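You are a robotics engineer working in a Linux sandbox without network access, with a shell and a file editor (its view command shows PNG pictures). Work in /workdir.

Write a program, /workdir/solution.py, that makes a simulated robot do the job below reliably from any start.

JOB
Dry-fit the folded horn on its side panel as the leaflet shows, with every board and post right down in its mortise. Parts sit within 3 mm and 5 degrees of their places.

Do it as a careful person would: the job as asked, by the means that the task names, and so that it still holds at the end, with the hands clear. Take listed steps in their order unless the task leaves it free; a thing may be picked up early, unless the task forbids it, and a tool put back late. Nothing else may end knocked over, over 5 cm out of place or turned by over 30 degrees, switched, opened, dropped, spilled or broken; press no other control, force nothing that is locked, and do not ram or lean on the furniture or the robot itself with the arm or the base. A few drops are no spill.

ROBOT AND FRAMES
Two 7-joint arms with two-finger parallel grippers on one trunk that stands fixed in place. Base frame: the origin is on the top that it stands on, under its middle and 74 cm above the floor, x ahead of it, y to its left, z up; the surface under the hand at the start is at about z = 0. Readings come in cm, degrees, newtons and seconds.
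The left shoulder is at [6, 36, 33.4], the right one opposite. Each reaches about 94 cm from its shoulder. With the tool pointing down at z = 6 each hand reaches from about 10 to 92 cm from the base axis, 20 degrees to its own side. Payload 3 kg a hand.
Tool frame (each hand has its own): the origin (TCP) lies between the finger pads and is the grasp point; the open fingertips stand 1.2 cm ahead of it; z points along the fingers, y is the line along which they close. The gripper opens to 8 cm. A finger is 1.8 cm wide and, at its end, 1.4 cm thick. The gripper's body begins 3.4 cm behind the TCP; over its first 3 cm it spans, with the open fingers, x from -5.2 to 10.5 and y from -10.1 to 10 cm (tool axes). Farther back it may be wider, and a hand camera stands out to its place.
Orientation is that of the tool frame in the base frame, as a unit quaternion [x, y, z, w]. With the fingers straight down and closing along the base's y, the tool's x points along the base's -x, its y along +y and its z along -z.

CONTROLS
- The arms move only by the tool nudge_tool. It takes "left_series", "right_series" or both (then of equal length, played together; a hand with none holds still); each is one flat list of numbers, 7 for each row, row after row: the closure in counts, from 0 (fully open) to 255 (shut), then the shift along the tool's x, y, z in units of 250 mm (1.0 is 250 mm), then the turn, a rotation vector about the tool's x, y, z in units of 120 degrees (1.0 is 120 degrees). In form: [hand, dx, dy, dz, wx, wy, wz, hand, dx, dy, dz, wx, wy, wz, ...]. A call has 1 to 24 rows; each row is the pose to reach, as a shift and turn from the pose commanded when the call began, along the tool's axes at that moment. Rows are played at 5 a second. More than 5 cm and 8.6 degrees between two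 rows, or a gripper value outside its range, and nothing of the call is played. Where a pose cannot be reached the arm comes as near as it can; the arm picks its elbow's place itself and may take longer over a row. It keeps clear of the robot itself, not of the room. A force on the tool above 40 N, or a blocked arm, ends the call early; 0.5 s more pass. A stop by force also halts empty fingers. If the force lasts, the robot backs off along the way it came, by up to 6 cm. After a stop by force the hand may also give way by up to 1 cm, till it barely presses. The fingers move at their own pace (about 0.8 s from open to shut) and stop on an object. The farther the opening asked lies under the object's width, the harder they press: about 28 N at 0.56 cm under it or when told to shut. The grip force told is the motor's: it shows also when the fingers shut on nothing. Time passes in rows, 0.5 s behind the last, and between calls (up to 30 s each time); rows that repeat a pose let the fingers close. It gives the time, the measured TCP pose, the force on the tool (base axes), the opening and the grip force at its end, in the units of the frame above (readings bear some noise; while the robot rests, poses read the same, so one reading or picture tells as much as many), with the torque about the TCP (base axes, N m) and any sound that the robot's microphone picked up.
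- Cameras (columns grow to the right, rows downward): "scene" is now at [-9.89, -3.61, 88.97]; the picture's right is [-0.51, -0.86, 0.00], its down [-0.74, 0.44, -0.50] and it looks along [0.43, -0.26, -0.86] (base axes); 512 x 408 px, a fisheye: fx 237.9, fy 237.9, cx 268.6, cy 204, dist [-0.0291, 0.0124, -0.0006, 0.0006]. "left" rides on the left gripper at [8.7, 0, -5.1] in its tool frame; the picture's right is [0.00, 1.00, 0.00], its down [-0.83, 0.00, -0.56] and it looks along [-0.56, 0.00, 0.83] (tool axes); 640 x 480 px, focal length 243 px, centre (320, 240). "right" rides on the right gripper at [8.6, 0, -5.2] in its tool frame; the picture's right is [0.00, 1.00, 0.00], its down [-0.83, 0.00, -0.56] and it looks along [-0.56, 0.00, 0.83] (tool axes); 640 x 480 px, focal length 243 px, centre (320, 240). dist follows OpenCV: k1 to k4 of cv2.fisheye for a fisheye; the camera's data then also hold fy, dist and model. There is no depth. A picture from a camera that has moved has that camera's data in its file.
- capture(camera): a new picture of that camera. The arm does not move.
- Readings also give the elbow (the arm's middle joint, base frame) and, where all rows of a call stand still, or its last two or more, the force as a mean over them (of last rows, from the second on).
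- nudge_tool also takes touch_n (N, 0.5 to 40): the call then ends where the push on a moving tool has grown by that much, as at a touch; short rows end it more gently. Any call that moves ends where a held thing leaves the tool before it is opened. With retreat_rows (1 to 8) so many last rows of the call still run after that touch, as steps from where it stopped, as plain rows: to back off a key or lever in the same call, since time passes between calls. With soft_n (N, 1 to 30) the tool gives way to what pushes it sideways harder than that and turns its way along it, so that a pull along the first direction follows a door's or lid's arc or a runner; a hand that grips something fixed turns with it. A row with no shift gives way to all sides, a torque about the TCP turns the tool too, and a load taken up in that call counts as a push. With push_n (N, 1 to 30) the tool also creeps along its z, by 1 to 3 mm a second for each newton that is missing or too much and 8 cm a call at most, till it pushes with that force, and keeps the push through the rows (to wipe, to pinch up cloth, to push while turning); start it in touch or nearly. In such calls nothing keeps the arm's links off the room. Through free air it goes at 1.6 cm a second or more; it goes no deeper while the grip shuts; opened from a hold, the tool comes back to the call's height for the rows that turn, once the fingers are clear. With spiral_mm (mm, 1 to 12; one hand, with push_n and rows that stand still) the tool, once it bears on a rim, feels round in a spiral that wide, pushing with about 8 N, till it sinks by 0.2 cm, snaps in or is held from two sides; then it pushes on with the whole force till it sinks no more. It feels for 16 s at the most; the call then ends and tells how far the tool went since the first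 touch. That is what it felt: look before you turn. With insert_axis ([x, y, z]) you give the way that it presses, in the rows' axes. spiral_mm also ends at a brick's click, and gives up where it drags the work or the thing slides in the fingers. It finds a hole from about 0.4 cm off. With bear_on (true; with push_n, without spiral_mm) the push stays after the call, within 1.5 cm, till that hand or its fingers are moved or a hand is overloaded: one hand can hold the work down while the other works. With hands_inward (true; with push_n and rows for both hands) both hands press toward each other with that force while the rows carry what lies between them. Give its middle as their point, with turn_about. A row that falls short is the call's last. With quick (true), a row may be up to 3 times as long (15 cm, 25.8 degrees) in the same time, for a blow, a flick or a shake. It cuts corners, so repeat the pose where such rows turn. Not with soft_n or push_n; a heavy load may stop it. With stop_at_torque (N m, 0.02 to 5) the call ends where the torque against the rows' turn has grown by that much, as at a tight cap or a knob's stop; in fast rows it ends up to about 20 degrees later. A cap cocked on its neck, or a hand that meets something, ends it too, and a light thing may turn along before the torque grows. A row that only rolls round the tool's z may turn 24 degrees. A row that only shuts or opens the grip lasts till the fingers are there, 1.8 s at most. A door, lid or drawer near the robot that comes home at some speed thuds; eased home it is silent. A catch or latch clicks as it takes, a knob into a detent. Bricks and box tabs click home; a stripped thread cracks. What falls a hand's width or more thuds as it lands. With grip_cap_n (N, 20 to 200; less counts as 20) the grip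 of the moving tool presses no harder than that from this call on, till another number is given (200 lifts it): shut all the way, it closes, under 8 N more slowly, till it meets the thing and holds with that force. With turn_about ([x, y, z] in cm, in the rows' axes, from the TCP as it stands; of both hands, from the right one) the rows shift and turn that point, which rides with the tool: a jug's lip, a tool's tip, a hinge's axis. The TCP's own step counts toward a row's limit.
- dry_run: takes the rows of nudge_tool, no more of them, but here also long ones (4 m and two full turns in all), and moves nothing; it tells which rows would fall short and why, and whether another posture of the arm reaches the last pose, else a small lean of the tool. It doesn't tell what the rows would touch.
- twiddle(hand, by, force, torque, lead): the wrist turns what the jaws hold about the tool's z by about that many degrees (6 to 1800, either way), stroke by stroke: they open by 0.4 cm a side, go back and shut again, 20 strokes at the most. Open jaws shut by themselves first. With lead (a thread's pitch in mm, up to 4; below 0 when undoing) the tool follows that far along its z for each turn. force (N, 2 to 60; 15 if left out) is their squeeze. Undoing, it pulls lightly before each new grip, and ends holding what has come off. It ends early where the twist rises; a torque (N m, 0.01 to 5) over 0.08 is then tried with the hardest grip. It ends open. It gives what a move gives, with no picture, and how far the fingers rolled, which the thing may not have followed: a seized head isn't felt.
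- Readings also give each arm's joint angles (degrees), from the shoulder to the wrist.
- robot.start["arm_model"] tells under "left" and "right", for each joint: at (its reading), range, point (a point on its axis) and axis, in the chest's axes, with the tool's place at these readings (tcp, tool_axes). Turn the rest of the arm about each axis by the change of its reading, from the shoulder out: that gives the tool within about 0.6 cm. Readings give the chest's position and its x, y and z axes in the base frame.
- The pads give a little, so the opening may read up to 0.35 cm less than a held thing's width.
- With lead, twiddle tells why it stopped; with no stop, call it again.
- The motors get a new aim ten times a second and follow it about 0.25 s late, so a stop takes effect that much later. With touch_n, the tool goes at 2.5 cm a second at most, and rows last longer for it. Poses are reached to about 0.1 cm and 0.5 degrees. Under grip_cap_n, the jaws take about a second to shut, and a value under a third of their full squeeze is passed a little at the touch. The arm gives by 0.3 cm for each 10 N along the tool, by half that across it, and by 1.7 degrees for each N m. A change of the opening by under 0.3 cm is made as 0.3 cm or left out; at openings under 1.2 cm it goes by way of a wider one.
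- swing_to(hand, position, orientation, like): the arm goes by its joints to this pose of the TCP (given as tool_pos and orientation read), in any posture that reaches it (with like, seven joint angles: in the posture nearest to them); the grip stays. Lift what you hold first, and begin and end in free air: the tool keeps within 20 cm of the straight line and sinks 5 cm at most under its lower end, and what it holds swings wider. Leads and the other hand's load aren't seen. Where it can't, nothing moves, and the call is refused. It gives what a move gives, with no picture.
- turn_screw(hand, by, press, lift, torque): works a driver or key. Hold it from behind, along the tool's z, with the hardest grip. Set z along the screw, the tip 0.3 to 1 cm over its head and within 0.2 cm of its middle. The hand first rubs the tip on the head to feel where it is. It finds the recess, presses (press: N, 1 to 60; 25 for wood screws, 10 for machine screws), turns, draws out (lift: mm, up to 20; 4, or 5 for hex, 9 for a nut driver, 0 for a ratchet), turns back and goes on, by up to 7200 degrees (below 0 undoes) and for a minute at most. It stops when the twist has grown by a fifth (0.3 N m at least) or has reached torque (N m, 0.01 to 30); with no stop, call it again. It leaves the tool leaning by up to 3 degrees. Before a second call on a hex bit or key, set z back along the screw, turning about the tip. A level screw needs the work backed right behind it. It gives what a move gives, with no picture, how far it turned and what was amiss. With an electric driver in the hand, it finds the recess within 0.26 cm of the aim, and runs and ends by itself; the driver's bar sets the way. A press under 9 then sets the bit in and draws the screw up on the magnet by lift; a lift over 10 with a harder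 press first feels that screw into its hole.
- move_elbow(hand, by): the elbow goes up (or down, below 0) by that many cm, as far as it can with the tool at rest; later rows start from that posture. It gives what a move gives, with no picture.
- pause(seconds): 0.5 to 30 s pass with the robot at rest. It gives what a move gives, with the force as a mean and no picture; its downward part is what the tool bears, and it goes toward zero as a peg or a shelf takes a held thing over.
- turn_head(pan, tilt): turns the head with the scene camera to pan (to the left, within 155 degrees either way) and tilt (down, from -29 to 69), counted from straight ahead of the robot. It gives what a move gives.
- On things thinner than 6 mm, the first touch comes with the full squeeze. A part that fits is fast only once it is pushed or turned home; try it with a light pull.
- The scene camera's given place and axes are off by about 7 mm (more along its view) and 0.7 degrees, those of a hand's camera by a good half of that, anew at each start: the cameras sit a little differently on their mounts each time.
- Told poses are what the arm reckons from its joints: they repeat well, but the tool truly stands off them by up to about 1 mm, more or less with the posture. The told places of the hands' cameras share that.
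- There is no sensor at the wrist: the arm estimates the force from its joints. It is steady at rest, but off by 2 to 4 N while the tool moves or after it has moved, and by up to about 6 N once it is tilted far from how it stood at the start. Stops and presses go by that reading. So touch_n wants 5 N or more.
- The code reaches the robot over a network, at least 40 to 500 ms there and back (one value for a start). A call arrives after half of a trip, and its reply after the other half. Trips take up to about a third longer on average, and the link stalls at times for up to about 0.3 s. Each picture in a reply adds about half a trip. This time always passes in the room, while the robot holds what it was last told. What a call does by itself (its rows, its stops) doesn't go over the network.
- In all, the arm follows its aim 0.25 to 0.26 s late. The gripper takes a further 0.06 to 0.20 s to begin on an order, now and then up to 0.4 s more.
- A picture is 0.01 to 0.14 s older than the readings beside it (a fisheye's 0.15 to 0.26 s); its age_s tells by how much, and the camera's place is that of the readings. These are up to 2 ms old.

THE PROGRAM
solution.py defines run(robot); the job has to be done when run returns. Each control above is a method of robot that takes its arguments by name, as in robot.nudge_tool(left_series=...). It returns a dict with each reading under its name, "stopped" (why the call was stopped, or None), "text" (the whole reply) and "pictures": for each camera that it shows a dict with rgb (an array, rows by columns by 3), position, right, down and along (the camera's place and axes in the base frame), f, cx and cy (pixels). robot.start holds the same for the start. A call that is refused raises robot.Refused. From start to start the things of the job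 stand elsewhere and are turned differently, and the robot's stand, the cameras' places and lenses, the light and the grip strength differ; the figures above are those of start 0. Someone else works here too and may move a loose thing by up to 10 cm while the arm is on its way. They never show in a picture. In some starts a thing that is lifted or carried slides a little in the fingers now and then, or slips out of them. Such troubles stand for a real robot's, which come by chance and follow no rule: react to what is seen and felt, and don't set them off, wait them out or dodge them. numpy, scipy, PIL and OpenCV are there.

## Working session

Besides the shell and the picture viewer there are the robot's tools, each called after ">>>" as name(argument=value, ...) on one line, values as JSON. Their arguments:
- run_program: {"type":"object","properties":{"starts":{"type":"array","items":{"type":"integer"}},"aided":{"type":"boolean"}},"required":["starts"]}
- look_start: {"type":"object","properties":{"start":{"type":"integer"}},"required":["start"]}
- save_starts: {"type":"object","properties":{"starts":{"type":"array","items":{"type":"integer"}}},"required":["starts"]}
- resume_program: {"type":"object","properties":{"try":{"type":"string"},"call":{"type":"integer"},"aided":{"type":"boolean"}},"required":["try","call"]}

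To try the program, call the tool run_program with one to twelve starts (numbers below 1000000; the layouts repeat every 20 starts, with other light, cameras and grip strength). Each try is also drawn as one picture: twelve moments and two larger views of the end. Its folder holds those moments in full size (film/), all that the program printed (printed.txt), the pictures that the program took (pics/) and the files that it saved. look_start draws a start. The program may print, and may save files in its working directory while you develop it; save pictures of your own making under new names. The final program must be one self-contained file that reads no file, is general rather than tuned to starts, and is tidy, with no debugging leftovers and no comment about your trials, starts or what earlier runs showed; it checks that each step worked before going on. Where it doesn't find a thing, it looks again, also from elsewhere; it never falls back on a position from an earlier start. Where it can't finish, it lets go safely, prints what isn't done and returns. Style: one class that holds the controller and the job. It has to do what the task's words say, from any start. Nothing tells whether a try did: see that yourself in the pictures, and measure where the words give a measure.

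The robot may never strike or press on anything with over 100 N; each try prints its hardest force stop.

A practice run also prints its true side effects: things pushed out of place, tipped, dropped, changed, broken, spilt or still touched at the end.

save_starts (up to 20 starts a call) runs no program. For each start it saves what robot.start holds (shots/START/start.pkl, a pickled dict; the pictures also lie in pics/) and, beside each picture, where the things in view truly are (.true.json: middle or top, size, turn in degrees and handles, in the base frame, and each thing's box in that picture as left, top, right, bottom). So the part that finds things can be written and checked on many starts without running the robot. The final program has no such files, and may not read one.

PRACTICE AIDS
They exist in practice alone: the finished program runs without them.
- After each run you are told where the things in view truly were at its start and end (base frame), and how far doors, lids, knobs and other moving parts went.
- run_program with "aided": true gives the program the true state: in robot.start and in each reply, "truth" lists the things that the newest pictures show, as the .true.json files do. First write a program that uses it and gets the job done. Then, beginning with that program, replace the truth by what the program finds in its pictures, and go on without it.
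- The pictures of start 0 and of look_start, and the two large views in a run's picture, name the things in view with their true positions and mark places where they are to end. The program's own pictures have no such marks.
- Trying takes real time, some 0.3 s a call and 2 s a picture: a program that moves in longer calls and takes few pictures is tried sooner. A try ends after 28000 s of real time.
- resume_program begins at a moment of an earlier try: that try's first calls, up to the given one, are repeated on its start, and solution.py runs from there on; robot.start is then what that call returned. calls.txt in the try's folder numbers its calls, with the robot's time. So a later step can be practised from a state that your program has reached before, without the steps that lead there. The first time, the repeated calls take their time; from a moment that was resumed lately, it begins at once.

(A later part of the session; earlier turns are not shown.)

>>> run_program(starts=[200,201,202,203,204,205,206,207,208,209])

```text
start 200: the program ran to its end; ended at 619 s after 360 calls; force stops 0; side effects: none; picture: runs/053_start200/film.png
truly, at the start (base frame, cm): spine board middle [39.0, 11.4, 5.0], turned 0.0 degrees; long divider middle [39.0, 4.2, 5.0], turned 0.0 degrees; medium divider middle [39.0, -48.2, 5.0], turned 0.0 degrees; short divider middle [34.0, -44.6, 5.0], turned 0.0 degrees; deflector board middle [34.0, 0.6, 5.0], turned 0.0 degrees; baffle board middle [39.0, -51.8, 5.0], turned 0.0 degrees; end board middle [39.0, 7.8, 5.0], turned 0.0 degrees; end board middle [39.0, -55.4, 5.0], turned 0.0 degrees; beech brace post middle [46.0, 0.6, 5.0], turned 90.0 degrees; beech brace post middle [46.0, -44.6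, 5.0], turned 90.0 degrees; leaflet middle [62.9, -22.7, 13.3], turned -89.0 degrees; ceramic resistor middle [47.5, 26.0, 1.5], turned -90.0 degrees; mortised side panel middle [39.0, -22.0, 0.8], turned -90.0 degrees; red capacitor middle [47.6, 34.0, 2.5], turned -90.0 degrees; terminal plug middle [30.4, 26.0, 1.7], turned -90.0 degrees
truly, at the end (base frame, cm): spine board middle [48.9, -22.0, 5.3], turned 90.0 degrees; long divider middle [37.9, -16.0, 5.3], turned 0.0 degrees; medium divider middle [41.3, -19.9, 5.3], turned 5.0 degrees; short divider middle [35.6, -25.6, 5.3], turned 5.0 degrees; deflector board middle [45.2, -32.1, 5.3], turned 45.0 degrees; baffle board middle [29.2, -17.7, 5.3], turned -90.0 degrees; end board middle [39.1, -8.1, 5.3], turned 0.0 degrees; end board middle [39.0, -35.8, 5.3], turned 0.0 degrees; beech brace post middle [33.5, -31.0, 5.3], turned 90.0 degrees; beech brace post middle [42.5, -12.1, 5.3], turned 90.0 degrees; crossover board middle [39.0, 57.0, 2.7], turned -90.0 degrees; leaflet middle [63.9, 57.0, 13.3], turned -90.0 degrees; large copper coil middle [47.0, 79.0, 1.3], turned 90.0 degrees
All boards and posts are down in their mortises.

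start 201: the program ran to its end; ended at 595 s after 362 calls; force stops 0; side effects: none; picture: runs/053_start201/film.png
truly, at the start (base frame, cm): spine board middle [34.0, 11.4, 5.0], turned 0.0 degrees; long divider middle [34.0, 4.2, 5.0], turned 0.0 degrees; medium divider middle [34.0, -48.2, 5.0], turned 0.0 degrees; short divider middle [29.0, -44.6, 5.0], turned 0.0 degrees; deflector board middle [29.0, 0.6, 5.0], turned 0.0 degrees; baffle board middle [34.0, -51.8, 5.0], turned 0.0 degrees; end board middle [34.0, 7.8, 5.0], turned 0.0 degrees; end board middle [34.0, -55.4, 5.0], turned 0.0 degrees; beech brace post middle [41.0, 0.6, 5.0], turned 90.0 degrees; beech brace post middle [41.0, -44.6, 5.0], turned 90.0 degrees; leaflet middle [59.3, -29.3, 13.3], turned -89.0 degrees; mortised side panel middle [34.0, -22.0, 0.8], turned -90.0 degrees; ceramic resistor middle [42.5, 26.0, 1.5], turned -90.0 degrees; ceramic resistor middle [36.8, 26.0, 1.5], turned -90.0 degrees; red capacitor middle [42.6, 34.0, 2.5], turned -90.0 degrees; yellow capacitor middle [36.8, 34.0, 2.2], turned -90.0 degrees
truly, at the end (base frame, cm): spine board middle [43.9, -22.0, 5.3], turned 90.0 degrees; long divider middle [32.9, -16.0, 5.3], turned 0.0 degrees; medium divider middle [36.3, -19.9, 5.3], turned 5.0 degrees; short divider middle [30.5, -25.6, 5.3], turned 5.0 degrees; deflector board middle [40.1, -32.1, 5.3], turned 44.0 degrees; baffle board middle [24.2, -17.7, 5.3], turned -90.0 degrees; end board middle [34.0, -35.8, 5.3], turned 0.0 degrees; end board middle [34.0, -8.1, 5.3], turned 0.0 degrees; beech brace post middle [28.5, -31.0, 5.3], turned 91.0 degrees; beech brace post middle [37.5, -12.1, 5.3], turned 89.0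 degrees; leaflet middle [58.8, 57.0, 13.3], turned -90.0 degrees; crossover board middle [34.0, 57.0, 2.7], turned -90.0 degrees; large copper coil middle [42.0, 79.0, 1.3], turned 90.0 degrees
All boards and posts are down in their mortises.

start 202: the program ran to its end; ended at 661 s after 418 calls; force stops 0; side effects: none; picture: runs/053_start202/film.png
truly, at the start (base frame, cm): spine board middle [29.0, 16.4, 5.0], turned 0.0 degrees; long divider middle [29.0, 9.2, 5.0], turned 0.0 degrees; medium divider middle [29.0, -43.2, 5.0], turned 0.0 degrees; short divider middle [24.0, -39.6, 5.0], turned 0.0 degrees; deflector board middle [24.0, 5.6, 5.0], turned 0.0 degrees; baffle board middle [29.0, -46.8, 5.0], turned 0.0 degrees; end board middle [29.0, 12.8, 5.0], turned 0.0 degrees; end board middle [29.0, -50.4, 5.0], turned 0.0 degrees; beech brace post middle [36.0, 5.6, 5.0], turned 90.0 degrees; beech brace post middle [36.0, -39.6, 5.0], turned 90.0 degrees; leaflet middle [54.3, -14.0, 13.3], turned -90.0 degrees; ceramic resistor middle [37.5, 31.0, 1.5], turned -90.0 degrees; mortised side panel middle [29.0, -17.0, 0.8], turned -90.0 degrees; red capacitor middle [37.6, 39.0, 2.5], turned -90.0 degrees; ceramic resistor middle [31.8, 31.0, 1.5], turned -90.0 degrees; yellow capacitor middle [31.8, 39.0, 2.2], turned -90.0 degrees
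truly, at the end (base frame, cm): spine board middle [38.9, -17.0, 5.3], turned 90.0 degrees; long divider middle [27.9, -11.1, 5.3], turned 0.0 degrees; medium divider middle [31.3, -14.9, 5.3], turned 5.0 degrees; short divider middle [25.5, -20.6, 5.3], turned 5.0 degrees; deflector board middle [35.1, -27.1, 5.3], turned 45.0 degrees; baffle board middle [19.2, -12.7, 5.3], turned -90.0 degrees; end board middle [29.0, -30.9, 5.3], turned 0.0 degrees; end board middle [29.1, -3.2, 5.3], turned 0.0 degrees; beech brace post middle [23.6, -26.0, 5.3], turned 91.0 degrees; beech brace post middle [32.5, -7.1, 5.3], turned 90.0 degrees; leaflet middle [53.8, 62.0, 13.3], turned -90.0 degrees; crossover board middle [29.0, 62.0, 2.7], turned -90.0 degrees; red capacitor middle [37.6, 39.0, 2.5], turned -90.0 degrees; yellow capacitor middle [31.8, 39.0, 2.2], turned -90.0 degrees
All boards and posts are down in their mortises.

start 203: the program ran to its end; ended at 525 s after 335 calls; force stops 0; side effects: none; picture: runs/053_start203/film.png
truly, at the start (base frame, cm): spine board middle [39.0, 26.4, 5.0], turned 0.0 degrees; long divider middle [39.0, 19.2, 5.0], turned 0.0 degrees; medium divider middle [39.0, -33.2, 5.0], turned 0.0 degrees; short divider middle [34.0, -29.6, 5.0], turned 0.0 degrees; deflector board middle [34.0, 15.6, 5.0], turned 0.0 degrees; baffle board middle [39.0, -36.8, 5.0], turned 0.0 degrees; end board middle [39.0, 22.8, 5.0], turned 0.0 degrees; end board middle [39.0, -40.4, 5.0], turned 0.0 degrees; beech brace post middle [46.0, 15.6, 5.0], turned 90.0 degrees; beech brace post middle [46.0, -29.6, 5.0], turned 90.0 degrees; leaflet middle [63.8, -5.1, 13.3], turned -93.0 degrees; mortised side panel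 middle [39.0, -7.0, 0.8], turned -90.0 degrees; ceramic resistor middle [47.5, 41.0, 1.5], turned -90.0 degrees; red capacitor middle [47.6, 49.0, 2.5], turned -90.0 degrees
truly, at the end (base frame, cm): spine board middle [48.9, -7.0, 5.3], turned 90.0 degrees; long divider middle [37.9, -1.0, 5.3], turned 0.0 degrees; medium divider middle [41.3, -4.9, 5.3], turned 5.0 degrees; short divider middle [35.5, -10.6, 5.3], turned 5.0 degrees; deflector board middle [45.1, -17.0, 5.3], turned 45.0 degrees; baffle board middle [29.2, -2.7, 5.3], turned -90.0 degrees; end board middle [39.1, 6.8, 5.3], turned 0.0 degrees; end board middle [39.0, -20.8, 5.3], turned 0.0 degrees; beech brace post middle [33.5, -16.0, 5.3], turned 91.0 degrees; beech brace post middle [42.5, 2.9, 5.3], turned 89.0 degrees; blue capacitor middle [36.0, 49.0, 2.0], turned -90.0 degrees; yellow capacitor middle [41.8, 49.0, 2.2], turned -90.0 degrees; crossover board middle [39.0, 72.0, 2.7], turned -90.0 degrees; cartridge fuse middle [30.3, 49.0, 1.8], turned -90.0 degrees; red capacitor middle [47.6, 49.0, 2.5], turned -90.0 degrees; leaflet middle [63.8, 72.0, 13.3], turned -90.0 degrees
All boards and posts are down in their mortises.

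start 204: the program ran to its end; ended at 681 s after 389 calls; force stops 0; side effects: none; picture: runs/053_start204/film.png
truly, at the start (base frame, cm): spine board middle [39.0, 6.4, 5.0], turned 0.0 degrees; long divider middle [39.0, -0.8, 5.0], turned 0.0 degrees; medium divider middle [39.0, -53.2, 5.0], turned 0.0 degrees; short divider middle [34.0, -49.6, 5.0], turned 0.0 degrees; deflector board middle [34.0, -4.4, 5.0], turned 0.0 degrees; baffle board middle [39.0, -56.8, 5.0], turned 0.0 degrees; end board middle [39.0, 2.8, 5.0], turned 0.0 degrees; end board middle [39.0, -60.4, 5.0], turned 0.0 degrees; beech brace post middle [46.0, -4.4, 5.0], turned 90.0 degrees; beech brace post middle [46.0, -49.6, 5.0], turned 90.0 degrees; ceramic resistor middle [47.5, 21.0, 1.5], turned -90.0 degrees; ceramic resistor middle [41.8, 21.0, 1.5], turned -90.0 degrees; terminal plug middle [36.1, 21.0, 1.7], turned -90.0 degrees; leaflet middle [63.0, -30.1, 13.3], turned -89.0 degrees; terminal plug middle [30.4, 21.0, 1.7], turned -90.0 degrees; red capacitor middle [47.6, 29.0, 2.5], turned -90.0 degrees
truly, at the end (base frame, cm): spine board middle [48.9, -27.0, 5.3], turned 90.0 degrees; long divider middle [37.9, -21.1, 5.3], turned 0.0 degrees; medium divider middle [41.3, -24.9, 5.3], turned 5.0 degrees; short divider middle [35.6, -30.6, 5.3], turned 5.0 degrees; deflector board middle [45.2, -37.1, 5.3], turned 45.0 degrees; baffle board middle [29.2, -22.7, 5.3], turned -90.0 degrees; end board middle [39.0, -13.2, 5.3], turned 0.0 degrees; end board middle [39.1, -40.8, 5.3], turned 0.0 degrees; beech brace post middle [33.6, -36.0, 5.3], turned 91.0 degrees; beech brace post middle [42.5, -17.1, 5.3], turned 89.0 degrees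; crossover board middle [39.0, 52.0, 2.7], turned -90.0 degrees; large copper coil middle [47.0, 74.0, 1.3], turned 90.0 degrees; leaflet middle [63.8, 52.0, 13.3], turned -90.0 degrees
All boards and posts are down in their mortises.

start 205: the program ran to its end; ended at 622 s after 368 calls; force stops 0; side effects: none; picture: runs/053_start205/film.png
truly, at the start (base frame, cm): spine board middle [34.0, 21.4, 5.0], turned 0.0 degrees; long divider middle [34.0, 14.2, 5.0], turned 0.0 degrees; medium divider middle [34.0, -38.2, 5.0], turned 0.0 degrees; short divider middle [29.0, -34.6, 5.0], turned 0.0 degrees; deflector board middle [29.0, 10.6, 5.0], turned 0.0 degrees; baffle board middle [34.0, -41.8, 5.0], turned 0.0 degrees; end board middle [34.0, 17.8, 5.0], turned 0.0 degrees; end board middle [34.0, -45.4, 5.0], turned 0.0 degrees; beech brace post middle [41.0, 10.6, 5.0], turned 90.0 degrees; beech brace post middle [41.0, -34.6, 5.0], turned 90.0 degrees; leaflet middle [59.2, -5.2, 13.3], turned -90.0 degrees; ceramic resistor middle [42.5, 36.0, 1.5], turned -90.0 degrees; ceramic resistor middle [36.8, 36.0, 1.5], turned -90.0 degrees; mortised side panel middle [34.0, -12.0, 0.8], turned -90.0 degrees; red capacitor middle [42.6, 44.0, 2.5], turned -90.0 degrees; yellow capacitor middle [36.9, 44.0, 2.2], turned -90.0 degrees
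truly, at the end (base frame, cm): spine board middle [43.9, -12.1, 5.3], turned 90.0 degrees; long divider middle [32.9, -6.1, 5.3], turned 0.0 degrees; medium divider middle [36.3, -9.9, 5.3], turned 5.0 degrees; short divider middle [30.5, -15.6, 5.3], turned 5.0 degrees; deflector board middle [40.1, -22.1, 5.3], turned 46.0 degrees; baffle board middle [24.1, -7.7, 5.3], turned -90.0 degrees; end board middle [34.0, 1.8, 5.3], turned 0.0 degrees; end board middle [34.0, -25.9, 5.3], turned 0.0 degrees; beech brace post middle [28.5, -21.0, 5.3], turned 90.0 degrees; beech brace post middle [37.5, -2.1, 5.3], turned 90.0 degrees; leaflet middle [58.9, 67.0, 13.3], turned -90.0 degrees; crossover board middle [34.0, 67.0, 2.7], turned -90.0 degrees; yellow capacitor middle [36.9, 44.0, 2.2], turned -90.0 degrees; red capacitor middle [42.6, 44.0, 2.5], turned -90.0 degrees; blue capacitor middle [31.0, 44.0, 2.0], turned -90.0 degrees; cartridge fuse middle [25.3, 44.0, 1.8], turned -90.0 degrees
All boards and posts are down in their mortises.

start 206: the program ran to its end; ended at 686 s after 380 calls; force stops 0; side effects: none; picture: runs/053_start206/film.png
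truly, at the start (base frame, cm): spine board middle [29.0, 16.4, 5.0], turned 0.0 degrees; long divider middle [29.0, 9.2, 5.0], turned 0.0 degrees; medium divider middle [29.0, -43.2, 5.0], turned 0.0 degrees; short divider middle [24.0, -39.6, 5.0], turned 0.0 degrees; deflector board middle [24.0, 5.6, 5.0], turned 0.0 degrees; baffle board middle [29.0, -46.8, 5.0], turned 0.0 degrees; end board middle [29.0, 12.8, 5.0], turned 0.0 degrees; end board middle [29.0, -50.4, 5.0], turned 0.0 degrees; beech brace post middle [36.0, 5.6, 5.0], turned 90.0 degrees; beech brace post middle [36.0, -39.6, 5.0], turned 90.0 degrees; leaflet middle [54.7, -16.2, 13.3], turned -91.0 degrees; ceramic resistor middle [37.5, 31.0, 1.5], turned -90.0 degrees; mortised side panel middle [29.0, -17.0, 0.8], turned -90.0 degrees; red capacitor middle [37.6, 39.0, 2.5], turned -90.0 degrees; yellow capacitor middle [31.9, 39.0, 2.2], turned -90.0 degrees
truly, at the end (base frame, cm): spine board middle [38.9, -17.0, 5.3], turned 90.0 degrees; long divider middle [27.9, -11.1, 5.3], turned 0.0 degrees; medium divider middle [31.3, -14.9, 5.3], turned 5.0 degrees; short divider middle [25.5, -20.6, 5.3], turned 5.0 degrees; deflector board middle [35.1, -27.1, 5.3], turned 45.0 degrees; baffle board middle [19.2, -12.7, 5.3], turned -90.0 degrees; end board middle [29.0, -30.9, 5.3], turned 0.0 degrees; end board middle [29.1, -3.2, 5.3], turned 0.0 degrees; beech brace post middle [23.5, -26.0, 5.3], turned 90.0 degrees; beech brace post middle [32.5, -7.1, 5.3], turned 90.0 degrees; leaflet middle [53.9, 62.0, 13.3], turned -90.0 degrees; crossover board middle [29.0, 62.0, 2.7], turned -90.0 degrees; red capacitor middle [37.6, 39.0, 2.5], turned -90.0 degrees
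All boards and posts are down in their mortises.

start 207: the program ran to its end; ended at 631 s after 361 calls; force stops 0; side effects: none; picture: runs/053_start207/film.png
truly, at the start (base frame, cm): spine board middle [34.0, 6.4, 5.0], turned 0.0 degrees; long divider middle [34.0, -0.8, 5.0], turned 0.0 degrees; medium divider middle [34.0, -53.2, 5.0], turned 0.0 degrees; short divider middle [29.0, -49.6, 5.0], turned 0.0 degrees; deflector board middle [29.0, -4.4, 5.0], turned 0.0 degrees; baffle board middle [34.0, -56.8, 5.0], turned 0.0 degrees; end board middle [34.0, 2.8, 5.0], turned 0.0 degrees; end board middle [34.0, -60.4, 5.0], turned 0.0 degrees; beech brace post middle [41.0, -4.4, 5.0], turned 90.0 degrees; beech brace post middle [41.0, -49.6, 5.0], turned 90.0 degrees; leaflet middle [59.1, -27.7, 13.3], turned -92.0 degrees; ceramic resistor middle [42.5, 21.0, 1.5], turned -90.0 degrees; ceramic resistor middle [36.8, 21.0, 1.5], turned -90.0 degrees; terminal plug middle [31.1, 21.0, 1.7], turned -90.0 degrees; mortised side panel middle [34.0, -27.0, 0.8], turned -90.0 degrees; red capacitor middle [42.6, 29.0, 2.5], turned -90.0 degrees
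truly, at the end (base frame, cm): spine board middle [43.9, -27.0, 5.3], turned 90.0 degrees; long divider middle [32.9, -21.1, 5.3], turned 0.0 degrees; medium divider middle [36.3, -24.9, 5.3], turned 5.0 degrees; short divider middle [30.6, -30.6, 5.3], turned 5.0 degrees; deflector board middle [40.2, -37.1, 5.3], turned 45.0 degrees; baffle board middle [24.2, -22.7, 5.3], turned -90.0 degrees; end board middle [34.0, -13.2, 5.3], turned 0.0 degrees; end board middle [34.1, -40.9, 5.3], turned 0.0 degrees; beech brace post middle [28.5, -36.0, 5.3], turned 91.0 degrees; beech brace post middle [37.6, -17.1, 5.3], turned 89.0 degrees; leaflet middle [58.8, 52.0, 13.3], turned -90.0 degrees; crossover board middle [34.0, 52.0, 2.7], turned -90.0 degrees; large copper coil middle [42.0, 74.0, 1.3], turned 90.0 degrees; small copper coil middle [42.0, 82.5, 1.0], turned 90.0 degrees
All boards and posts are down in their mortises.

start 208: the program ran to its end; ended at 622 s after 358 calls; force stops 0; side effects: none; picture: runs/053_start208/film.png
truly, at the start (base frame, cm): spine board middle [39.0, 6.4, 5.0], turned 0.0 degrees; long divider middle [39.0, -0.8, 5.0], turned 0.0 degrees; medium divider middle [39.0, -53.2, 5.0], turned 0.0 degrees; short divider middle [34.0, -49.6, 5.0], turned 0.0 degrees; deflector board middle [34.0, -4.4, 5.0], turned 0.0 degrees; baffle board middle [39.0, -56.8, 5.0], turned 0.0 degrees; end board middle [39.0, 2.8, 5.0], turned 0.0 degrees; end board middle [39.0, -60.4, 5.0], turned 0.0 degrees; beech brace post middle [46.0, -4.4, 5.0], turned 90.0 degrees; beech brace post middle [46.0, -49.6, 5.0], turned 90.0 degrees; leaflet middle [63.4, -28.1, 13.3], turned -90.0 degrees; mortised side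 panel middle [39.0, -27.0, 0.8], turned -90.0 degrees; ceramic resistor middle [47.5, 21.0, 1.5], turned -90.0 degrees; ceramic resistor middle [41.8, 21.0, 1.5], turned -90.0 degrees; red capacitor middle [47.6, 29.0, 2.5], turned -90.0 degrees; yellow capacitor middle [41.9, 29.0, 2.2], turned -90.0 degrees
truly, at the end (base frame, cm): spine board middle [48.9, -27.0, 5.3], turned 90.0 degrees; long divider middle [37.9, -21.0, 5.3], turned 0.0 degrees; medium divider middle [41.3, -24.9, 5.3], turned 5.0 degrees; short divider middle [35.5, -30.6, 5.3], turned 5.0 degrees; deflector board middle [45.1, -37.1, 5.3], turned 46.0 degrees; baffle board middle [29.2, -22.7, 5.3], turned -90.0 degrees; end board middle [39.0, -13.2, 5.3], turned 0.0 degrees; end board middle [39.0, -40.9, 5.3], turned 0.0 degrees; beech brace post middle [33.5, -36.0, 5.3], turned 91.0 degrees; beech brace post middle [42.5, -17.1, 5.3], turned 89.0 degrees; crossover board middle [39.0, 52.0, 2.7], turned -90.0 degrees; large copper coil middle [47.0, 74.0, 1.3], turned 90.0 degrees; leaflet middle [63.9, 52.0, 13.3], turned -90.0 degrees
All boards and posts are down in their mortises.

start 209: the program ran to its end; ended at 498 s after 331 calls; force stops 0; side effects: none; picture: runs/053_start209/film.png
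truly, at the start (base frame, cm): spine board middle [39.0, 21.4, 5.0], turned 0.0 degrees; long divider middle [39.0, 14.2, 5.0], turned 0.0 degrees; medium divider middle [39.0, -38.2, 5.0], turned 0.0 degrees; short divider middle [34.0, -34.6, 5.0], turned 0.0 degrees; deflector board middle [34.0, 10.6, 5.0], turned 0.0 degrees; baffle board middle [39.0, -41.8, 5.0], turned 0.0 degrees; end board middle [39.0, 17.8, 5.0], turned 0.0 degrees; end board middle [39.0, -45.4, 5.0], turned 0.0 degrees; beech brace post middle [46.0, 10.6, 5.0], turned 90.0 degrees; beech brace post middle [46.0, -34.6, 5.0], turned 90.0 degrees; leaflet middle [63.7, -14.0, 13.3], turned -87.0 degrees; ceramic resistor middle [47.5, 36.0, 1.5], turned -90.0 degrees; ceramic resistor middle [41.8, 36.0, 1.5], turned -90.0 degrees; red capacitor middle [47.6, 44.0, 2.5], turned -90.0 degrees; yellow capacitor middle [41.9, 44.0, 2.2], turned -90.0 degrees; mortised side panel middle [39.0, -12.0, 0.8], turned -90.0 degrees
truly, at the end (base frame, cm): spine board middle [48.9, -12.0, 5.3], turned 90.0 degrees; long divider middle [38.0, -6.0, 5.3], turned 0.0 degrees; medium divider middle [41.3, -9.9, 5.3], turned 5.0 degrees; short divider middle [35.6, -15.6, 5.3], turned 5.0 degrees; deflector board middle [45.2, -22.1, 5.3], turned 45.0 degrees; baffle board middle [29.2, -7.7, 5.3], turned -90.0 degrees; end board middle [39.0, 1.9, 5.3], turned 0.0 degrees; end board middle [39.0, -25.8, 5.3], turned 0.0 degrees; beech brace post middle [42.6, -2.1, 5.3], turned 89.0 degrees; beech brace post middle [33.5, -21.0, 5.3], turned 86.0 degrees; crossover board middle [39.0, 67.0, 2.7], turned -90.0 degrees; leaflet middle [63.9, 67.0, 13.3], turned -90.0 degrees; blue capacitor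 middle [36.0, 44.0, 2.0], turned -90.0 degrees; yellow capacitor middle [41.9, 44.0, 2.2], turned -90.0 degrees; cartridge fuse middle [30.3, 44.0, 1.8], turned -90.0 degrees; red capacitor middle [47.6, 44.0, 2.5], turned -90.0 degrees
All boards and posts are down in their mortises.
```

View /workdir/runs/053_start206/film.png

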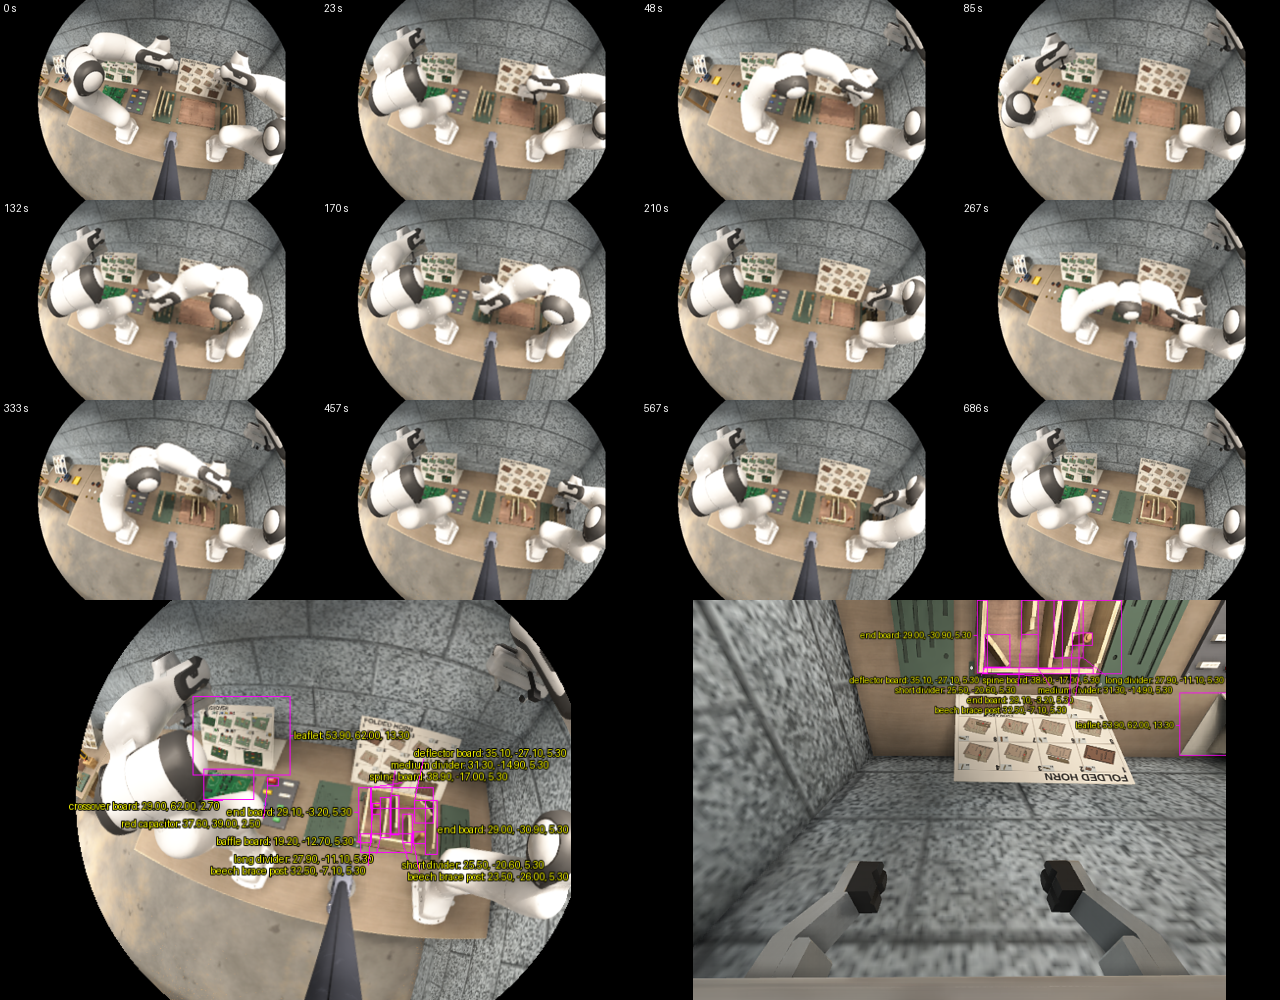

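```bash
cd /workdir; cp solution.py dev/final_v8.py; ls runs/053_start200; head -c 1500 runs/053_start200/printed.txt
```

```text
calls.txt
film
film.png
pics
printed.txt
solution.py
All boards and posts are down in their mortises.
```

>>> run_program(starts=[210,211,212,213,214,215,216,217,218,219])

```text
start 210: the program ran to its end; ended at 535 s after 329 calls; force stops 0; side effects: none; picture: runs/054_start210/film.png
truly, at the start (base frame, cm): spine board middle [39.0, 21.4, 5.0], turned 0.0 degrees; long divider middle [39.0, 14.2, 5.0], turned 0.0 degrees; medium divider middle [39.0, -38.2, 5.0], turned 0.0 degrees; short divider middle [34.0, -34.6, 5.0], turned 0.0 degrees; deflector board middle [34.0, 10.6, 5.0], turned 0.0 degrees; baffle board middle [39.0, -41.8, 5.0], turned 0.0 degrees; end board middle [39.0, 17.8, 5.0], turned 0.0 degrees; end board middle [39.0, -45.4, 5.0], turned 0.0 degrees; beech brace post middle [46.0, 10.6, 5.0], turned 90.0 degrees; beech brace post middle [46.0, -34.6, 5.0], turned 90.0 degrees; leaflet middle [64.0, -9.6, 13.3], turned -92.0 degrees; ceramic resistor middle [47.5, 36.0, 1.5], turned -90.0 degrees; ceramic resistor middle [41.8, 36.0, 1.5], turned -90.0 degrees; red capacitor middle [47.6, 44.0, 2.5], turned -90.0 degrees; yellow capacitor middle [41.9, 44.0, 2.2], turned -90.0 degrees; mortised side panel middle [39.0, -12.0, 0.8], turned -90.0 degrees
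truly, at the end (base frame, cm): spine board middle [48.9, -11.9, 5.3], turned 90.0 degrees; long divider middle [37.9, -6.0, 5.3], turned 0.0 degrees; medium divider middle [41.3, -9.9, 5.3], turned 5.0 degrees; short divider middle [35.6, -15.5, 5.3], turned 5.0 degrees; deflector board middle [45.2, -22.1, 5.3], turned 45.0 degrees; baffle board middle [29.2, -7.7, 5.3], turned -90.0 degrees; end board middle [39.0, 1.9, 5.3], turned 0.0 degrees; end board middle [39.1, -25.8, 5.3], turned 0.0 degrees; beech brace post middle [42.5, -2.1, 5.3], turned 90.0 degrees; beech brace post middle [33.5, -21.0, 5.3], turned 90.0 degrees; crossover board middle [39.0, 67.0, 2.7], turned -90.0 degrees; leaflet middle [63.9, 67.0, 13.3], turned -90.0 degrees; blue capacitor middle [36.0, 44.0, 2.0], turned -90.0 degrees; yellow capacitor middle [41.9, 44.0, 2.2], turned -90.0 degrees; cartridge fuse middle [30.3, 44.0, 1.8], turned -90.0 degrees; red capacitor middle [47.6, 44.0, 2.5], turned -90.0 degrees
All boards and posts are down in their mortises.

start 211: the program ran to its end; ended at 662 s after 358 calls; force stops 0; side effects: none; picture: runs/054_start211/film.png
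truly, at the start (base frame, cm): spine board middle [29.0, 26.4, 5.0], turned 0.0 degrees; long divider middle [29.0, 19.2, 5.0], turned 0.0 degrees; medium divider middle [29.0, -33.2, 5.0], turned 0.0 degrees; short divider middle [24.0, -29.6, 5.0], turned 0.0 degrees; deflector board middle [24.0, 15.6, 5.0], turned 0.0 degrees; baffle board middle [29.0, -36.8, 5.0], turned 0.0 degrees; end board middle [29.0, 22.8, 5.0], turned 0.0 degrees; end board middle [29.0, -40.4, 5.0], turned 0.0 degrees; beech brace post middle [36.0, 15.6, 5.0], turned 90.0 degrees; beech brace post middle [36.0, -29.6, 5.0], turned 90.0 degrees; leaflet middle [54.4, -15.7, 13.3], turned -89.0 degrees; mortised side panel middle [29.0, -7.0, 0.8], turned -90.0 degrees; red capacitor middle [37.6, 49.0, 2.5], turned -90.0 degrees; leaflet middle [53.9, 72.0, 13.3], turned -90.0 degrees
truly, at the end (base frame, cm): spine board middle [38.9, -7.0, 5.3], turned 90.0 degrees; long divider middle [27.9, -1.1, 5.3], turned 0.0 degrees; medium divider middle [31.3, -4.9, 5.3], turned 5.0 degrees; short divider middle [25.5, -10.6, 5.3], turned 5.0 degrees; deflector board middle [35.1, -17.1, 5.3], turned 45.0 degrees; baffle board middle [19.2, -2.7, 5.3], turned -90.0 degrees; end board middle [29.0, 6.8, 5.3], turned 0.0 degrees; end board middle [29.1, -20.9, 5.3], turned 0.0 degrees; beech brace post middle [23.5, -16.0, 5.3], turned 89.0 degrees; beech brace post middle [32.5, 2.9, 5.3], turned 90.0 degrees; leaflet middle [53.9, 72.0, 13.3], turned -90.0 degrees; red capacitor middle [37.6, 49.0, 2.5], turned -90.0 degrees; crossover board middle [29.0, 72.0, 2.7], turned -90.0 degrees; ceramic resistor middle [37.5, 41.0, 1.5], turned -90.0 degrees
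All boards and posts are down in their mortises.

start 212: the program ran to its end; ended at 565 s after 359 calls; force stops 0; side effects: none; picture: runs/054_start212/film.png
truly, at the start (base frame, cm): spine board middle [39.0, 11.4, 5.0], turned 0.0 degrees; long divider middle [39.0, 4.2, 5.0], turned 0.0 degrees; medium divider middle [39.0, -48.2, 5.0], turned 0.0 degrees; short divider middle [34.0, -44.6, 5.0], turned 0.0 degrees; deflector board middle [34.0, 0.6, 5.0], turned 0.0 degrees; baffle board middle [39.0, -51.8, 5.0], turned 0.0 degrees; end board middle [39.0, 7.8, 5.0], turned 0.0 degrees; end board middle [39.0, -55.4, 5.0], turned 0.0 degrees; beech brace post middle [46.0, 0.6, 5.0], turned 90.0 degrees; beech brace post middle [46.0, -44.6, 5.0], turned 90.0 degrees; ceramic resistor middle [47.5, 26.0, 1.5], turned -90.0 degrees; leaflet middle [64.9, -19.4, 13.3], turned -90.0 degrees; red capacitor middle [47.6, 34.0, 2.5], turned -90.0 degrees; mortised side panel middle [39.0, -22.0, 0.8], turned -90.0 degrees
truly, at the end (base frame, cm): spine board middle [48.9, -22.0, 5.3], turned 90.0 degrees; long divider middle [37.9, -16.0, 5.3], turned 0.0 degrees; medium divider middle [41.3, -19.9, 5.3], turned 5.0 degrees; short divider middle [35.6, -25.6, 5.3], turned 5.0 degrees; deflector board middle [45.1, -32.1, 5.3], turned 45.0 degrees; baffle board middle [29.2, -17.7, 5.3], turned -90.0 degrees; end board middle [39.1, -8.2, 5.3], turned 0.0 degrees; end board middle [39.0, -35.9, 5.3], turned 0.0 degrees; beech brace post middle [33.5, -31.0, 5.3], turned 90.0 degrees; beech brace post middle [42.5, -12.1, 5.3], turned 90.0 degrees; crossover board middle [39.0, 57.0, 2.7], turned -90.0 degrees; leaflet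 middle [63.9, 57.0, 13.3], turned -90.0 degrees; large copper coil middle [47.0, 79.0, 1.3], turned 90.0 degrees
All boards and posts are down in their mortises.

start 213: the program ran to its end; ended at 691 s after 369 calls; force stops 0; side effects: none; picture: runs/054_start213/film.png
truly, at the start (base frame, cm): spine board middle [34.0, 16.4, 5.0], turned 0.0 degrees; long divider middle [34.0, 9.2, 5.0], turned 0.0 degrees; medium divider middle [34.0, -43.2, 5.0], turned 0.0 degrees; short divider middle [29.0, -39.6, 5.0], turned 0.0 degrees; deflector board middle [29.0, 5.6, 5.0], turned 0.0 degrees; baffle board middle [34.0, -46.8, 5.0], turned 0.0 degrees; end board middle [34.0, 12.8, 5.0], turned 0.0 degrees; end board middle [34.0, -50.4, 5.0], turned 0.0 degrees; beech brace post middle [41.0, 5.6, 5.0], turned 90.0 degrees; beech brace post middle [41.0, -39.6, 5.0], turned 90.0 degrees; leaflet middle [58.1, -19.0, 13.3], turned -91.0 degrees; ceramic resistor middle [42.5, 31.0, 1.5], turned -90.0 degrees; ceramic resistor middle [36.8, 31.0, 1.5], turned -90.0 degrees; red capacitor middle [42.6, 39.0, 2.5], turned -90.0 degrees; terminal plug middle [31.1, 31.0, 1.7], turned -90.0 degrees; mortised side panel middle [34.0, -17.0, 0.8], turned -90.0 degrees
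truly, at the end (base frame, cm): spine board middle [43.9, -17.0, 5.3], turned 90.0 degrees; long divider middle [33.0, -11.0, 5.3], turned 0.0 degrees; medium divider middle [36.3, -14.9, 5.3], turned 5.0 degrees; short divider middle [30.5, -20.6, 5.3], turned 5.0 degrees; deflector board middle [40.1, -27.1, 5.3], turned 45.0 degrees; baffle board middle [24.2, -12.7, 5.3], turned -90.0 degrees; end board middle [34.0, -30.9, 5.3], turned 0.0 degrees; end board middle [34.0, -3.1, 5.3], turned 0.0 degrees; beech brace post middle [28.5, -26.0, 5.3], turned 90.0 degrees; beech brace post middle [37.6, -7.1, 5.3], turned 89.0 degrees; leaflet middle [58.9, 62.0, 13.3], turned -90.0 degrees; crossover board middle [34.0, 62.0, 2.7], turned -90.0 degrees; yellow capacitor middle [36.9, 39.0, 2.2], turned -90.0 degrees; red capacitor middle [42.6, 39.0, 2.5], turned -90.0 degrees; blue capacitor middle [31.0, 39.0, 2.0], turned -90.0 degrees
All boards and posts are down in their mortises.

start 214: the program ran to its end; ended at 597 s after 363 calls; force stops 0; side effects: none; picture: runs/054_start214/film.png
truly, at the start (base frame, cm): spine board middle [29.0, 26.4, 5.0], turned 0.0 degrees; long divider middle [29.0, 19.2, 5.0], turned 0.0 degrees; medium divider middle [29.0, -33.2, 5.0], turned 0.0 degrees; short divider middle [24.0, -29.6, 5.0], turned 0.0 degrees; deflector board middle [24.0, 15.6, 5.0], turned 0.0 degrees; baffle board middle [29.0, -36.8, 5.0], turned 0.0 degrees; end board middle [29.0, 22.8, 5.0], turned 0.0 degrees; end board middle [29.0, -40.4, 5.0], turned 0.0 degrees; beech brace post middle [36.0, 15.6, 5.0], turned 90.0 degrees; beech brace post middle [36.0, -29.6, 5.0], turned 90.0 degrees; leaflet middle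 [53.2, -8.8, 13.3], turned -87.0 degrees; mortised side panel middle [29.0, -7.0, 0.8], turned -90.0 degrees; red capacitor middle [37.6, 49.0, 2.5], turned -90.0 degrees; yellow capacitor middle [31.9, 49.0, 2.2], turned -90.0 degrees; leaflet middle [53.9, 72.0, 13.3], turned -90.0 degrees
truly, at the end (base frame, cm): spine board middle [38.9, -7.0, 5.3], turned 90.0 degrees; long divider middle [27.9, -1.1, 5.3], turned 0.0 degrees; medium divider middle [31.3, -4.9, 5.3], turned 5.0 degrees; short divider middle [25.5, -10.6, 5.3], turned 5.0 degrees; deflector board middle [35.1, -17.1, 5.3], turned 46.0 degrees; baffle board middle [19.2, -2.8, 5.3], turned -90.0 degrees; end board middle [29.0, 6.8, 5.3], turned 0.0 degrees; end board middle [29.0, -20.9, 5.3], turned 0.0 degrees; beech brace post middle [23.5, -16.0, 5.3], turned 90.0 degrees; beech brace post middle [32.5, 2.9, 5.3], turned 90.0 degrees; leaflet middle [53.9, 72.0, 13.3], turned -90.0 degrees; red capacitor middle [37.6, 49.0, 2.5], turned -90.0 degrees; crossover board middle [29.0, 72.0, 2.7], turned -90.0 degrees; ceramic resistor middle [37.5, 41.0, 1.5], turned -90.0 degrees
All boards and posts are down in their mortises.

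start 215: the program ran to its end; ended at 692 s after 393 calls; force stops 0; side effects: none; picture: runs/054_start215/film.png
truly, at the start (base frame, cm): spine board middle [29.0, 11.4, 5.0], turned 0.0 degrees; long divider middle [29.0, 4.2, 5.0], turned 0.0 degrees; medium divider middle [29.0, -48.2, 5.0], turned 0.0 degrees; short divider middle [24.0, -44.6, 5.0], turned 0.0 degrees; deflector board middle [24.0, 0.6, 5.0], turned 0.0 degrees; baffle board middle [29.0, -51.8, 5.0], turned 0.0 degrees; end board middle [29.0, 7.8, 5.0], turned 0.0 degrees; end board middle [29.0, -55.4, 5.0], turned 0.0 degrees; beech brace post middle [36.0, 0.6, 5.0], turned 90.0 degrees; beech brace post middle [36.0, -44.6, 5.0], turned 90.0 degrees; leaflet middle [53.7, -24.9, 13.3], turned -89.0 degrees; ceramic resistor middle [37.5, 26.0, 1.5], turned -90.0 degrees; ceramic resistor middle [31.8, 26.0, 1.5], turned -90.0 degrees; mortised side panel middle [29.0, -22.0, 0.8], turned -90.0 degrees; terminal plug middle [26.1, 26.0, 1.7], turned -90.0 degrees; red capacitor middle [37.6, 34.0, 2.5], turned -90.0 degrees
truly, at the end (base frame, cm): spine board middle [38.9, -22.1, 5.3], turned 90.0 degrees; long divider middle [27.9, -16.1, 5.3], turned 0.0 degrees; medium divider middle [31.3, -19.9, 5.3], turned 5.0 degrees; short divider middle [25.5, -25.6, 5.3], turned 5.0 degrees; deflector board middle [35.1, -32.2, 5.3], turned 45.0 degrees; baffle board middle [19.2, -17.7, 5.3], turned -90.0 degrees; end board middle [29.0, -35.9, 5.3], turned 0.0 degrees; end board middle [29.0, -8.2, 5.3], turned 0.0 degrees; beech brace post middle [23.5, -31.0, 5.3], turned 90.0 degrees; beech brace post middle [32.6, -12.1, 5.3], turned 89.0 degrees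; leaflet middle [53.8, 57.0, 13.3], turned -90.0 degrees; crossover board middle [29.0, 57.0, 2.7], turned -90.0 degrees; large copper coil middle [37.0, 79.0, 1.3], turned 90.0 degrees
All boards and posts are down in their mortises.

start 216: the program ran to its end; ended at 582 s after 346 calls; force stops 0; side effects: none; picture: runs/054_start216/film.png
truly, at the start (base frame, cm): spine board middle [39.0, 16.4, 5.0], turned 0.0 degrees; long divider middle [39.0, 9.2, 5.0], turned 0.0 degrees; medium divider middle [39.0, -43.2, 5.0], turned 0.0 degrees; short divider middle [34.0, -39.6, 5.0], turned 0.0 degrees; deflector board middle [34.0, 5.6, 5.0], turned 0.0 degrees; baffle board middle [39.0, -46.8, 5.0], turned 0.0 degrees; end board middle [39.0, 12.8, 5.0], turned 0.0 degrees; end board middle [39.0, -50.4, 5.0], turned 0.0 degrees; beech brace post middle [46.0, 5.6, 5.0], turned 90.0 degrees; beech brace post middle [46.0, -39.6, 5.0], turned 90.0 degrees; leaflet middle [64.3, -21.1, 13.3], turned -90.0 degrees; ceramic resistor middle [47.5, 31.0, 1.5], turned -90.0 degrees; ceramic resistor middle [41.8, 31.0, 1.5], turned -90.0 degrees; mortised side panel middle [39.0, -17.0, 0.8], turned -90.0 degrees; red capacitor middle [47.6, 39.0, 2.5], turned -90.0 degrees; yellow capacitor middle [41.8, 39.0, 2.2], turned -90.0 degrees
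truly, at the end (base frame, cm): spine board middle [48.9, -17.0, 5.3], turned 90.0 degrees; long divider middle [38.0, -11.0, 5.3], turned 0.0 degrees; medium divider middle [41.3, -14.9, 5.3], turned 5.0 degrees; short divider middle [35.5, -20.5, 5.3], turned 5.0 degrees; deflector board middle [45.2, -27.1, 5.3], turned 45.0 degrees; baffle board middle [29.2, -12.7, 5.3], turned -90.0 degrees; end board middle [39.0, -3.1, 5.3], turned 0.0 degrees; end board middle [39.1, -30.8, 5.3], turned 0.0 degrees; beech brace post middle [33.6, -26.0, 5.3], turned 91.0 degrees; beech brace post middle [42.6, -7.1, 5.3], turned 89.0 degrees; crossover board middle [39.0, 62.0, 2.7], turned -90.0 degrees; leaflet middle [63.8, 62.0, 13.3], turned -90.0 degrees; blue capacitor middle [36.0, 39.0, 2.0], turned -90.0 degrees; yellow capacitor middle [41.8, 39.0, 2.2], turned -90.0 degrees
All boards and posts are down in their mortises.

start 217: the program ran to its end; ended at 604 s after 371 calls; force stops 0; side effects: none; picture: runs/054_start217/film.png
truly, at the start (base frame, cm): spine board middle [29.0, 26.4, 5.0], turned 0.0 degrees; long divider middle [29.0, 19.2, 5.0], turned 0.0 degrees; medium divider middle [29.0, -33.2, 5.0], turned 0.0 degrees; short divider middle [24.0, -29.6, 5.0], turned 0.0 degrees; deflector board middle [24.0, 15.6, 5.0], turned 0.0 degrees; baffle board middle [29.0, -36.8, 5.0], turned 0.0 degrees; end board middle [29.0, 22.8, 5.0], turned 0.0 degrees; end board middle [29.0, -40.4, 5.0], turned 0.0 degrees; beech brace post middle [36.0, 15.6, 5.0], turned 90.0 degrees; beech brace post middle [36.0, -29.6, 5.0], turned 90.0 degrees; leaflet middle [54.7, -6.2, 13.3], turned -90.0 degrees; mortised side panel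 middle [29.0, -7.0, 0.8], turned -90.0 degrees; red capacitor middle [37.6, 49.0, 2.5], turned -90.0 degrees; leaflet middle [53.9, 72.0, 13.3], turned -90.0 degrees
truly, at the end (base frame, cm): spine board middle [38.9, -7.0, 5.3], turned 90.0 degrees; long divider middle [28.0, -1.1, 5.3], turned 0.0 degrees; medium divider middle [31.3, -4.9, 5.3], turned 5.0 degrees; short divider middle [25.5, -10.6, 5.3], turned 5.0 degrees; deflector board middle [35.2, -17.1, 5.3], turned 45.0 degrees; baffle board middle [19.2, -2.7, 5.3], turned -90.0 degrees; end board middle [29.1, 6.8, 5.3], turned 0.0 degrees; end board middle [29.1, -20.8, 5.3], turned 0.0 degrees; beech brace post middle [23.5, -16.0, 5.3], turned 91.0 degrees; beech brace post middle [32.5, 2.9, 5.3], turned 89.0 degrees; leaflet middle [53.9, 72.0, 13.3], turned -90.0 degrees; red capacitor middle [37.6, 49.0, 2.5], turned -90.0 degrees; crossover board middle [29.0, 72.0, 2.7], turned -90.0 degrees; ceramic resistor middle [37.5, 41.0, 1.5], turned -90.0 degrees
All boards and posts are down in their mortises.

start 218: the program ran to its end; ended at 580 s after 367 calls; force stops 0; side effects: none; picture: runs/054_start218/film.png
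truly, at the start (base frame, cm): spine board middle [34.0, 21.4, 5.0], turned 0.0 degrees; long divider middle [34.0, 14.2, 5.0], turned 0.0 degrees; medium divider middle [34.0, -38.2, 5.0], turned 0.0 degrees; short divider middle [29.0, -34.6, 5.0], turned 0.0 degrees; deflector board middle [29.0, 10.6, 5.0], turned 0.0 degrees; baffle board middle [34.0, -41.8, 5.0], turned 0.0 degrees; end board middle [34.0, 17.8, 5.0], turned 0.0 degrees; end board middle [34.0, -45.4, 5.0], turned 0.0 degrees; beech brace post middle [41.0, 10.6, 5.0], turned 90.0 degrees; beech brace post middle [41.0, -34.6, 5.0], turned 90.0 degrees; leaflet middle [58.8, -13.0, 13.3], turned -91.0 degrees; ceramic resistor middle [42.5, 36.0, 1.5], turned -90.0 degrees; red capacitor middle [42.6, 44.0, 2.5], turned -90.0 degrees; ceramic resistor middle [36.8, 36.0, 1.5], turned -90.0 degrees; yellow capacitor middle [36.8, 44.0, 2.2], turned -90.0 degrees; mortised side panel middle [34.0, -12.0, 0.8], turned -90.0 degrees
truly, at the end (base frame, cm): spine board middle [43.9, -12.0, 5.3], turned 90.0 degrees; long divider middle [32.9, -6.0, 5.3], turned 0.0 degrees; medium divider middle [36.3, -9.9, 5.3], turned 5.0 degrees; short divider middle [30.6, -15.6, 5.3], turned 5.0 degrees; deflector board middle [40.2, -22.1, 5.3], turned 45.0 degrees; baffle board middle [24.2, -7.7, 5.3], turned -90.0 degrees; end board middle [34.0, 1.9, 5.3], turned 0.0 degrees; end board middle [34.0, -25.8, 5.3], turned 0.0 degrees; beech brace post middle [28.5, -21.0, 5.3], turned 90.0 degrees; beech brace post middle [37.5, -2.1, 5.3], turned 90.0 degrees; leaflet middle [58.8, 67.0, 13.3], turned -90.0 degrees; crossover board middle [34.0, 67.0, 2.7], turned -90.0 degrees; yellow capacitor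 middle [36.8, 44.0, 2.2], turned -90.0 degrees; red capacitor middle [42.6, 44.0, 2.5], turned -90.0 degrees; blue capacitor middle [31.0, 44.0, 2.0], turned -90.0 degrees; cartridge fuse middle [25.3, 44.0, 1.8], turned -90.0 degrees
All boards and posts are down in their mortises.

start 219: the program ran to its end; ended at 1046 s after 594 calls; force stops 0; side effects: none; picture: runs/054_start219/film.png
truly, at the start (base frame, cm): spine board middle [29.0, 16.4, 5.0], turned 0.0 degrees; long divider middle [29.0, 9.2, 5.0], turned 0.0 degrees; medium divider middle [29.0, -43.2, 5.0], turned 0.0 degrees; short divider middle [24.0, -39.6, 5.0], turned 0.0 degrees; deflector board middle [24.0, 5.6, 5.0], turned 0.0 degrees; baffle board middle [29.0, -46.8, 5.0], turned 0.0 degrees; end board middle [29.0, 12.8, 5.0], turned 0.0 degrees; end board middle [29.0, -50.4, 5.0], turned 0.0 degrees; beech brace post middle [36.0, 5.6, 5.0], turned 90.0 degrees; beech brace post middle [36.0, -39.6, 5.0], turned 90.0 degrees; leaflet middle [53.8, -19.9, 13.3], turned -88.0 degrees; mortised side panel middle [29.0, -17.0, 0.8], turned -90.0 degrees; red capacitor middle [37.6, 39.0, 2.5], turned -90.0 degrees
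truly, at the end (base frame, cm): spine board middle [38.9, -17.0, 5.3], turned 90.0 degrees; long divider middle [32.7, 9.3, 1.7], turned -1.0 degrees; medium divider middle [29.0, -43.2, 5.0], turned 0.0 degrees; short divider middle [24.0, -39.6, 5.0], turned 0.0 degrees; deflector board middle [24.1, 1.1, 1.8], turned -1.0 degrees; baffle board middle [29.0, -46.8, 5.0], turned 0.0 degrees; end board middle [29.1, 16.4, 4.9], turned 0.0 degrees; end board middle [29.0, -50.4, 5.0], turned 0.0 degrees; beech brace post middle [36.7, -0.2, 2.2], turned 8.0 degrees; beech brace post middle [36.0, -39.6, 5.0], turned 90.0 degrees; leaflet middle [53.9, 62.0, 13.3], turned -90.0 degrees; crossover board middle [29.0, 62.0, 2.7], turned -90.0 degrees; red capacitor middle [37.6, 39.0, 2.5], turned -90.0 degrees; yellow capacitor middle [31.9, 39.0, 2.2], turned -90.0 degrees
Stopped: no way was found to go on. Not fitted: long divider, medium divider, short divider, deflector, post, post, baffle, end board, end board.
```

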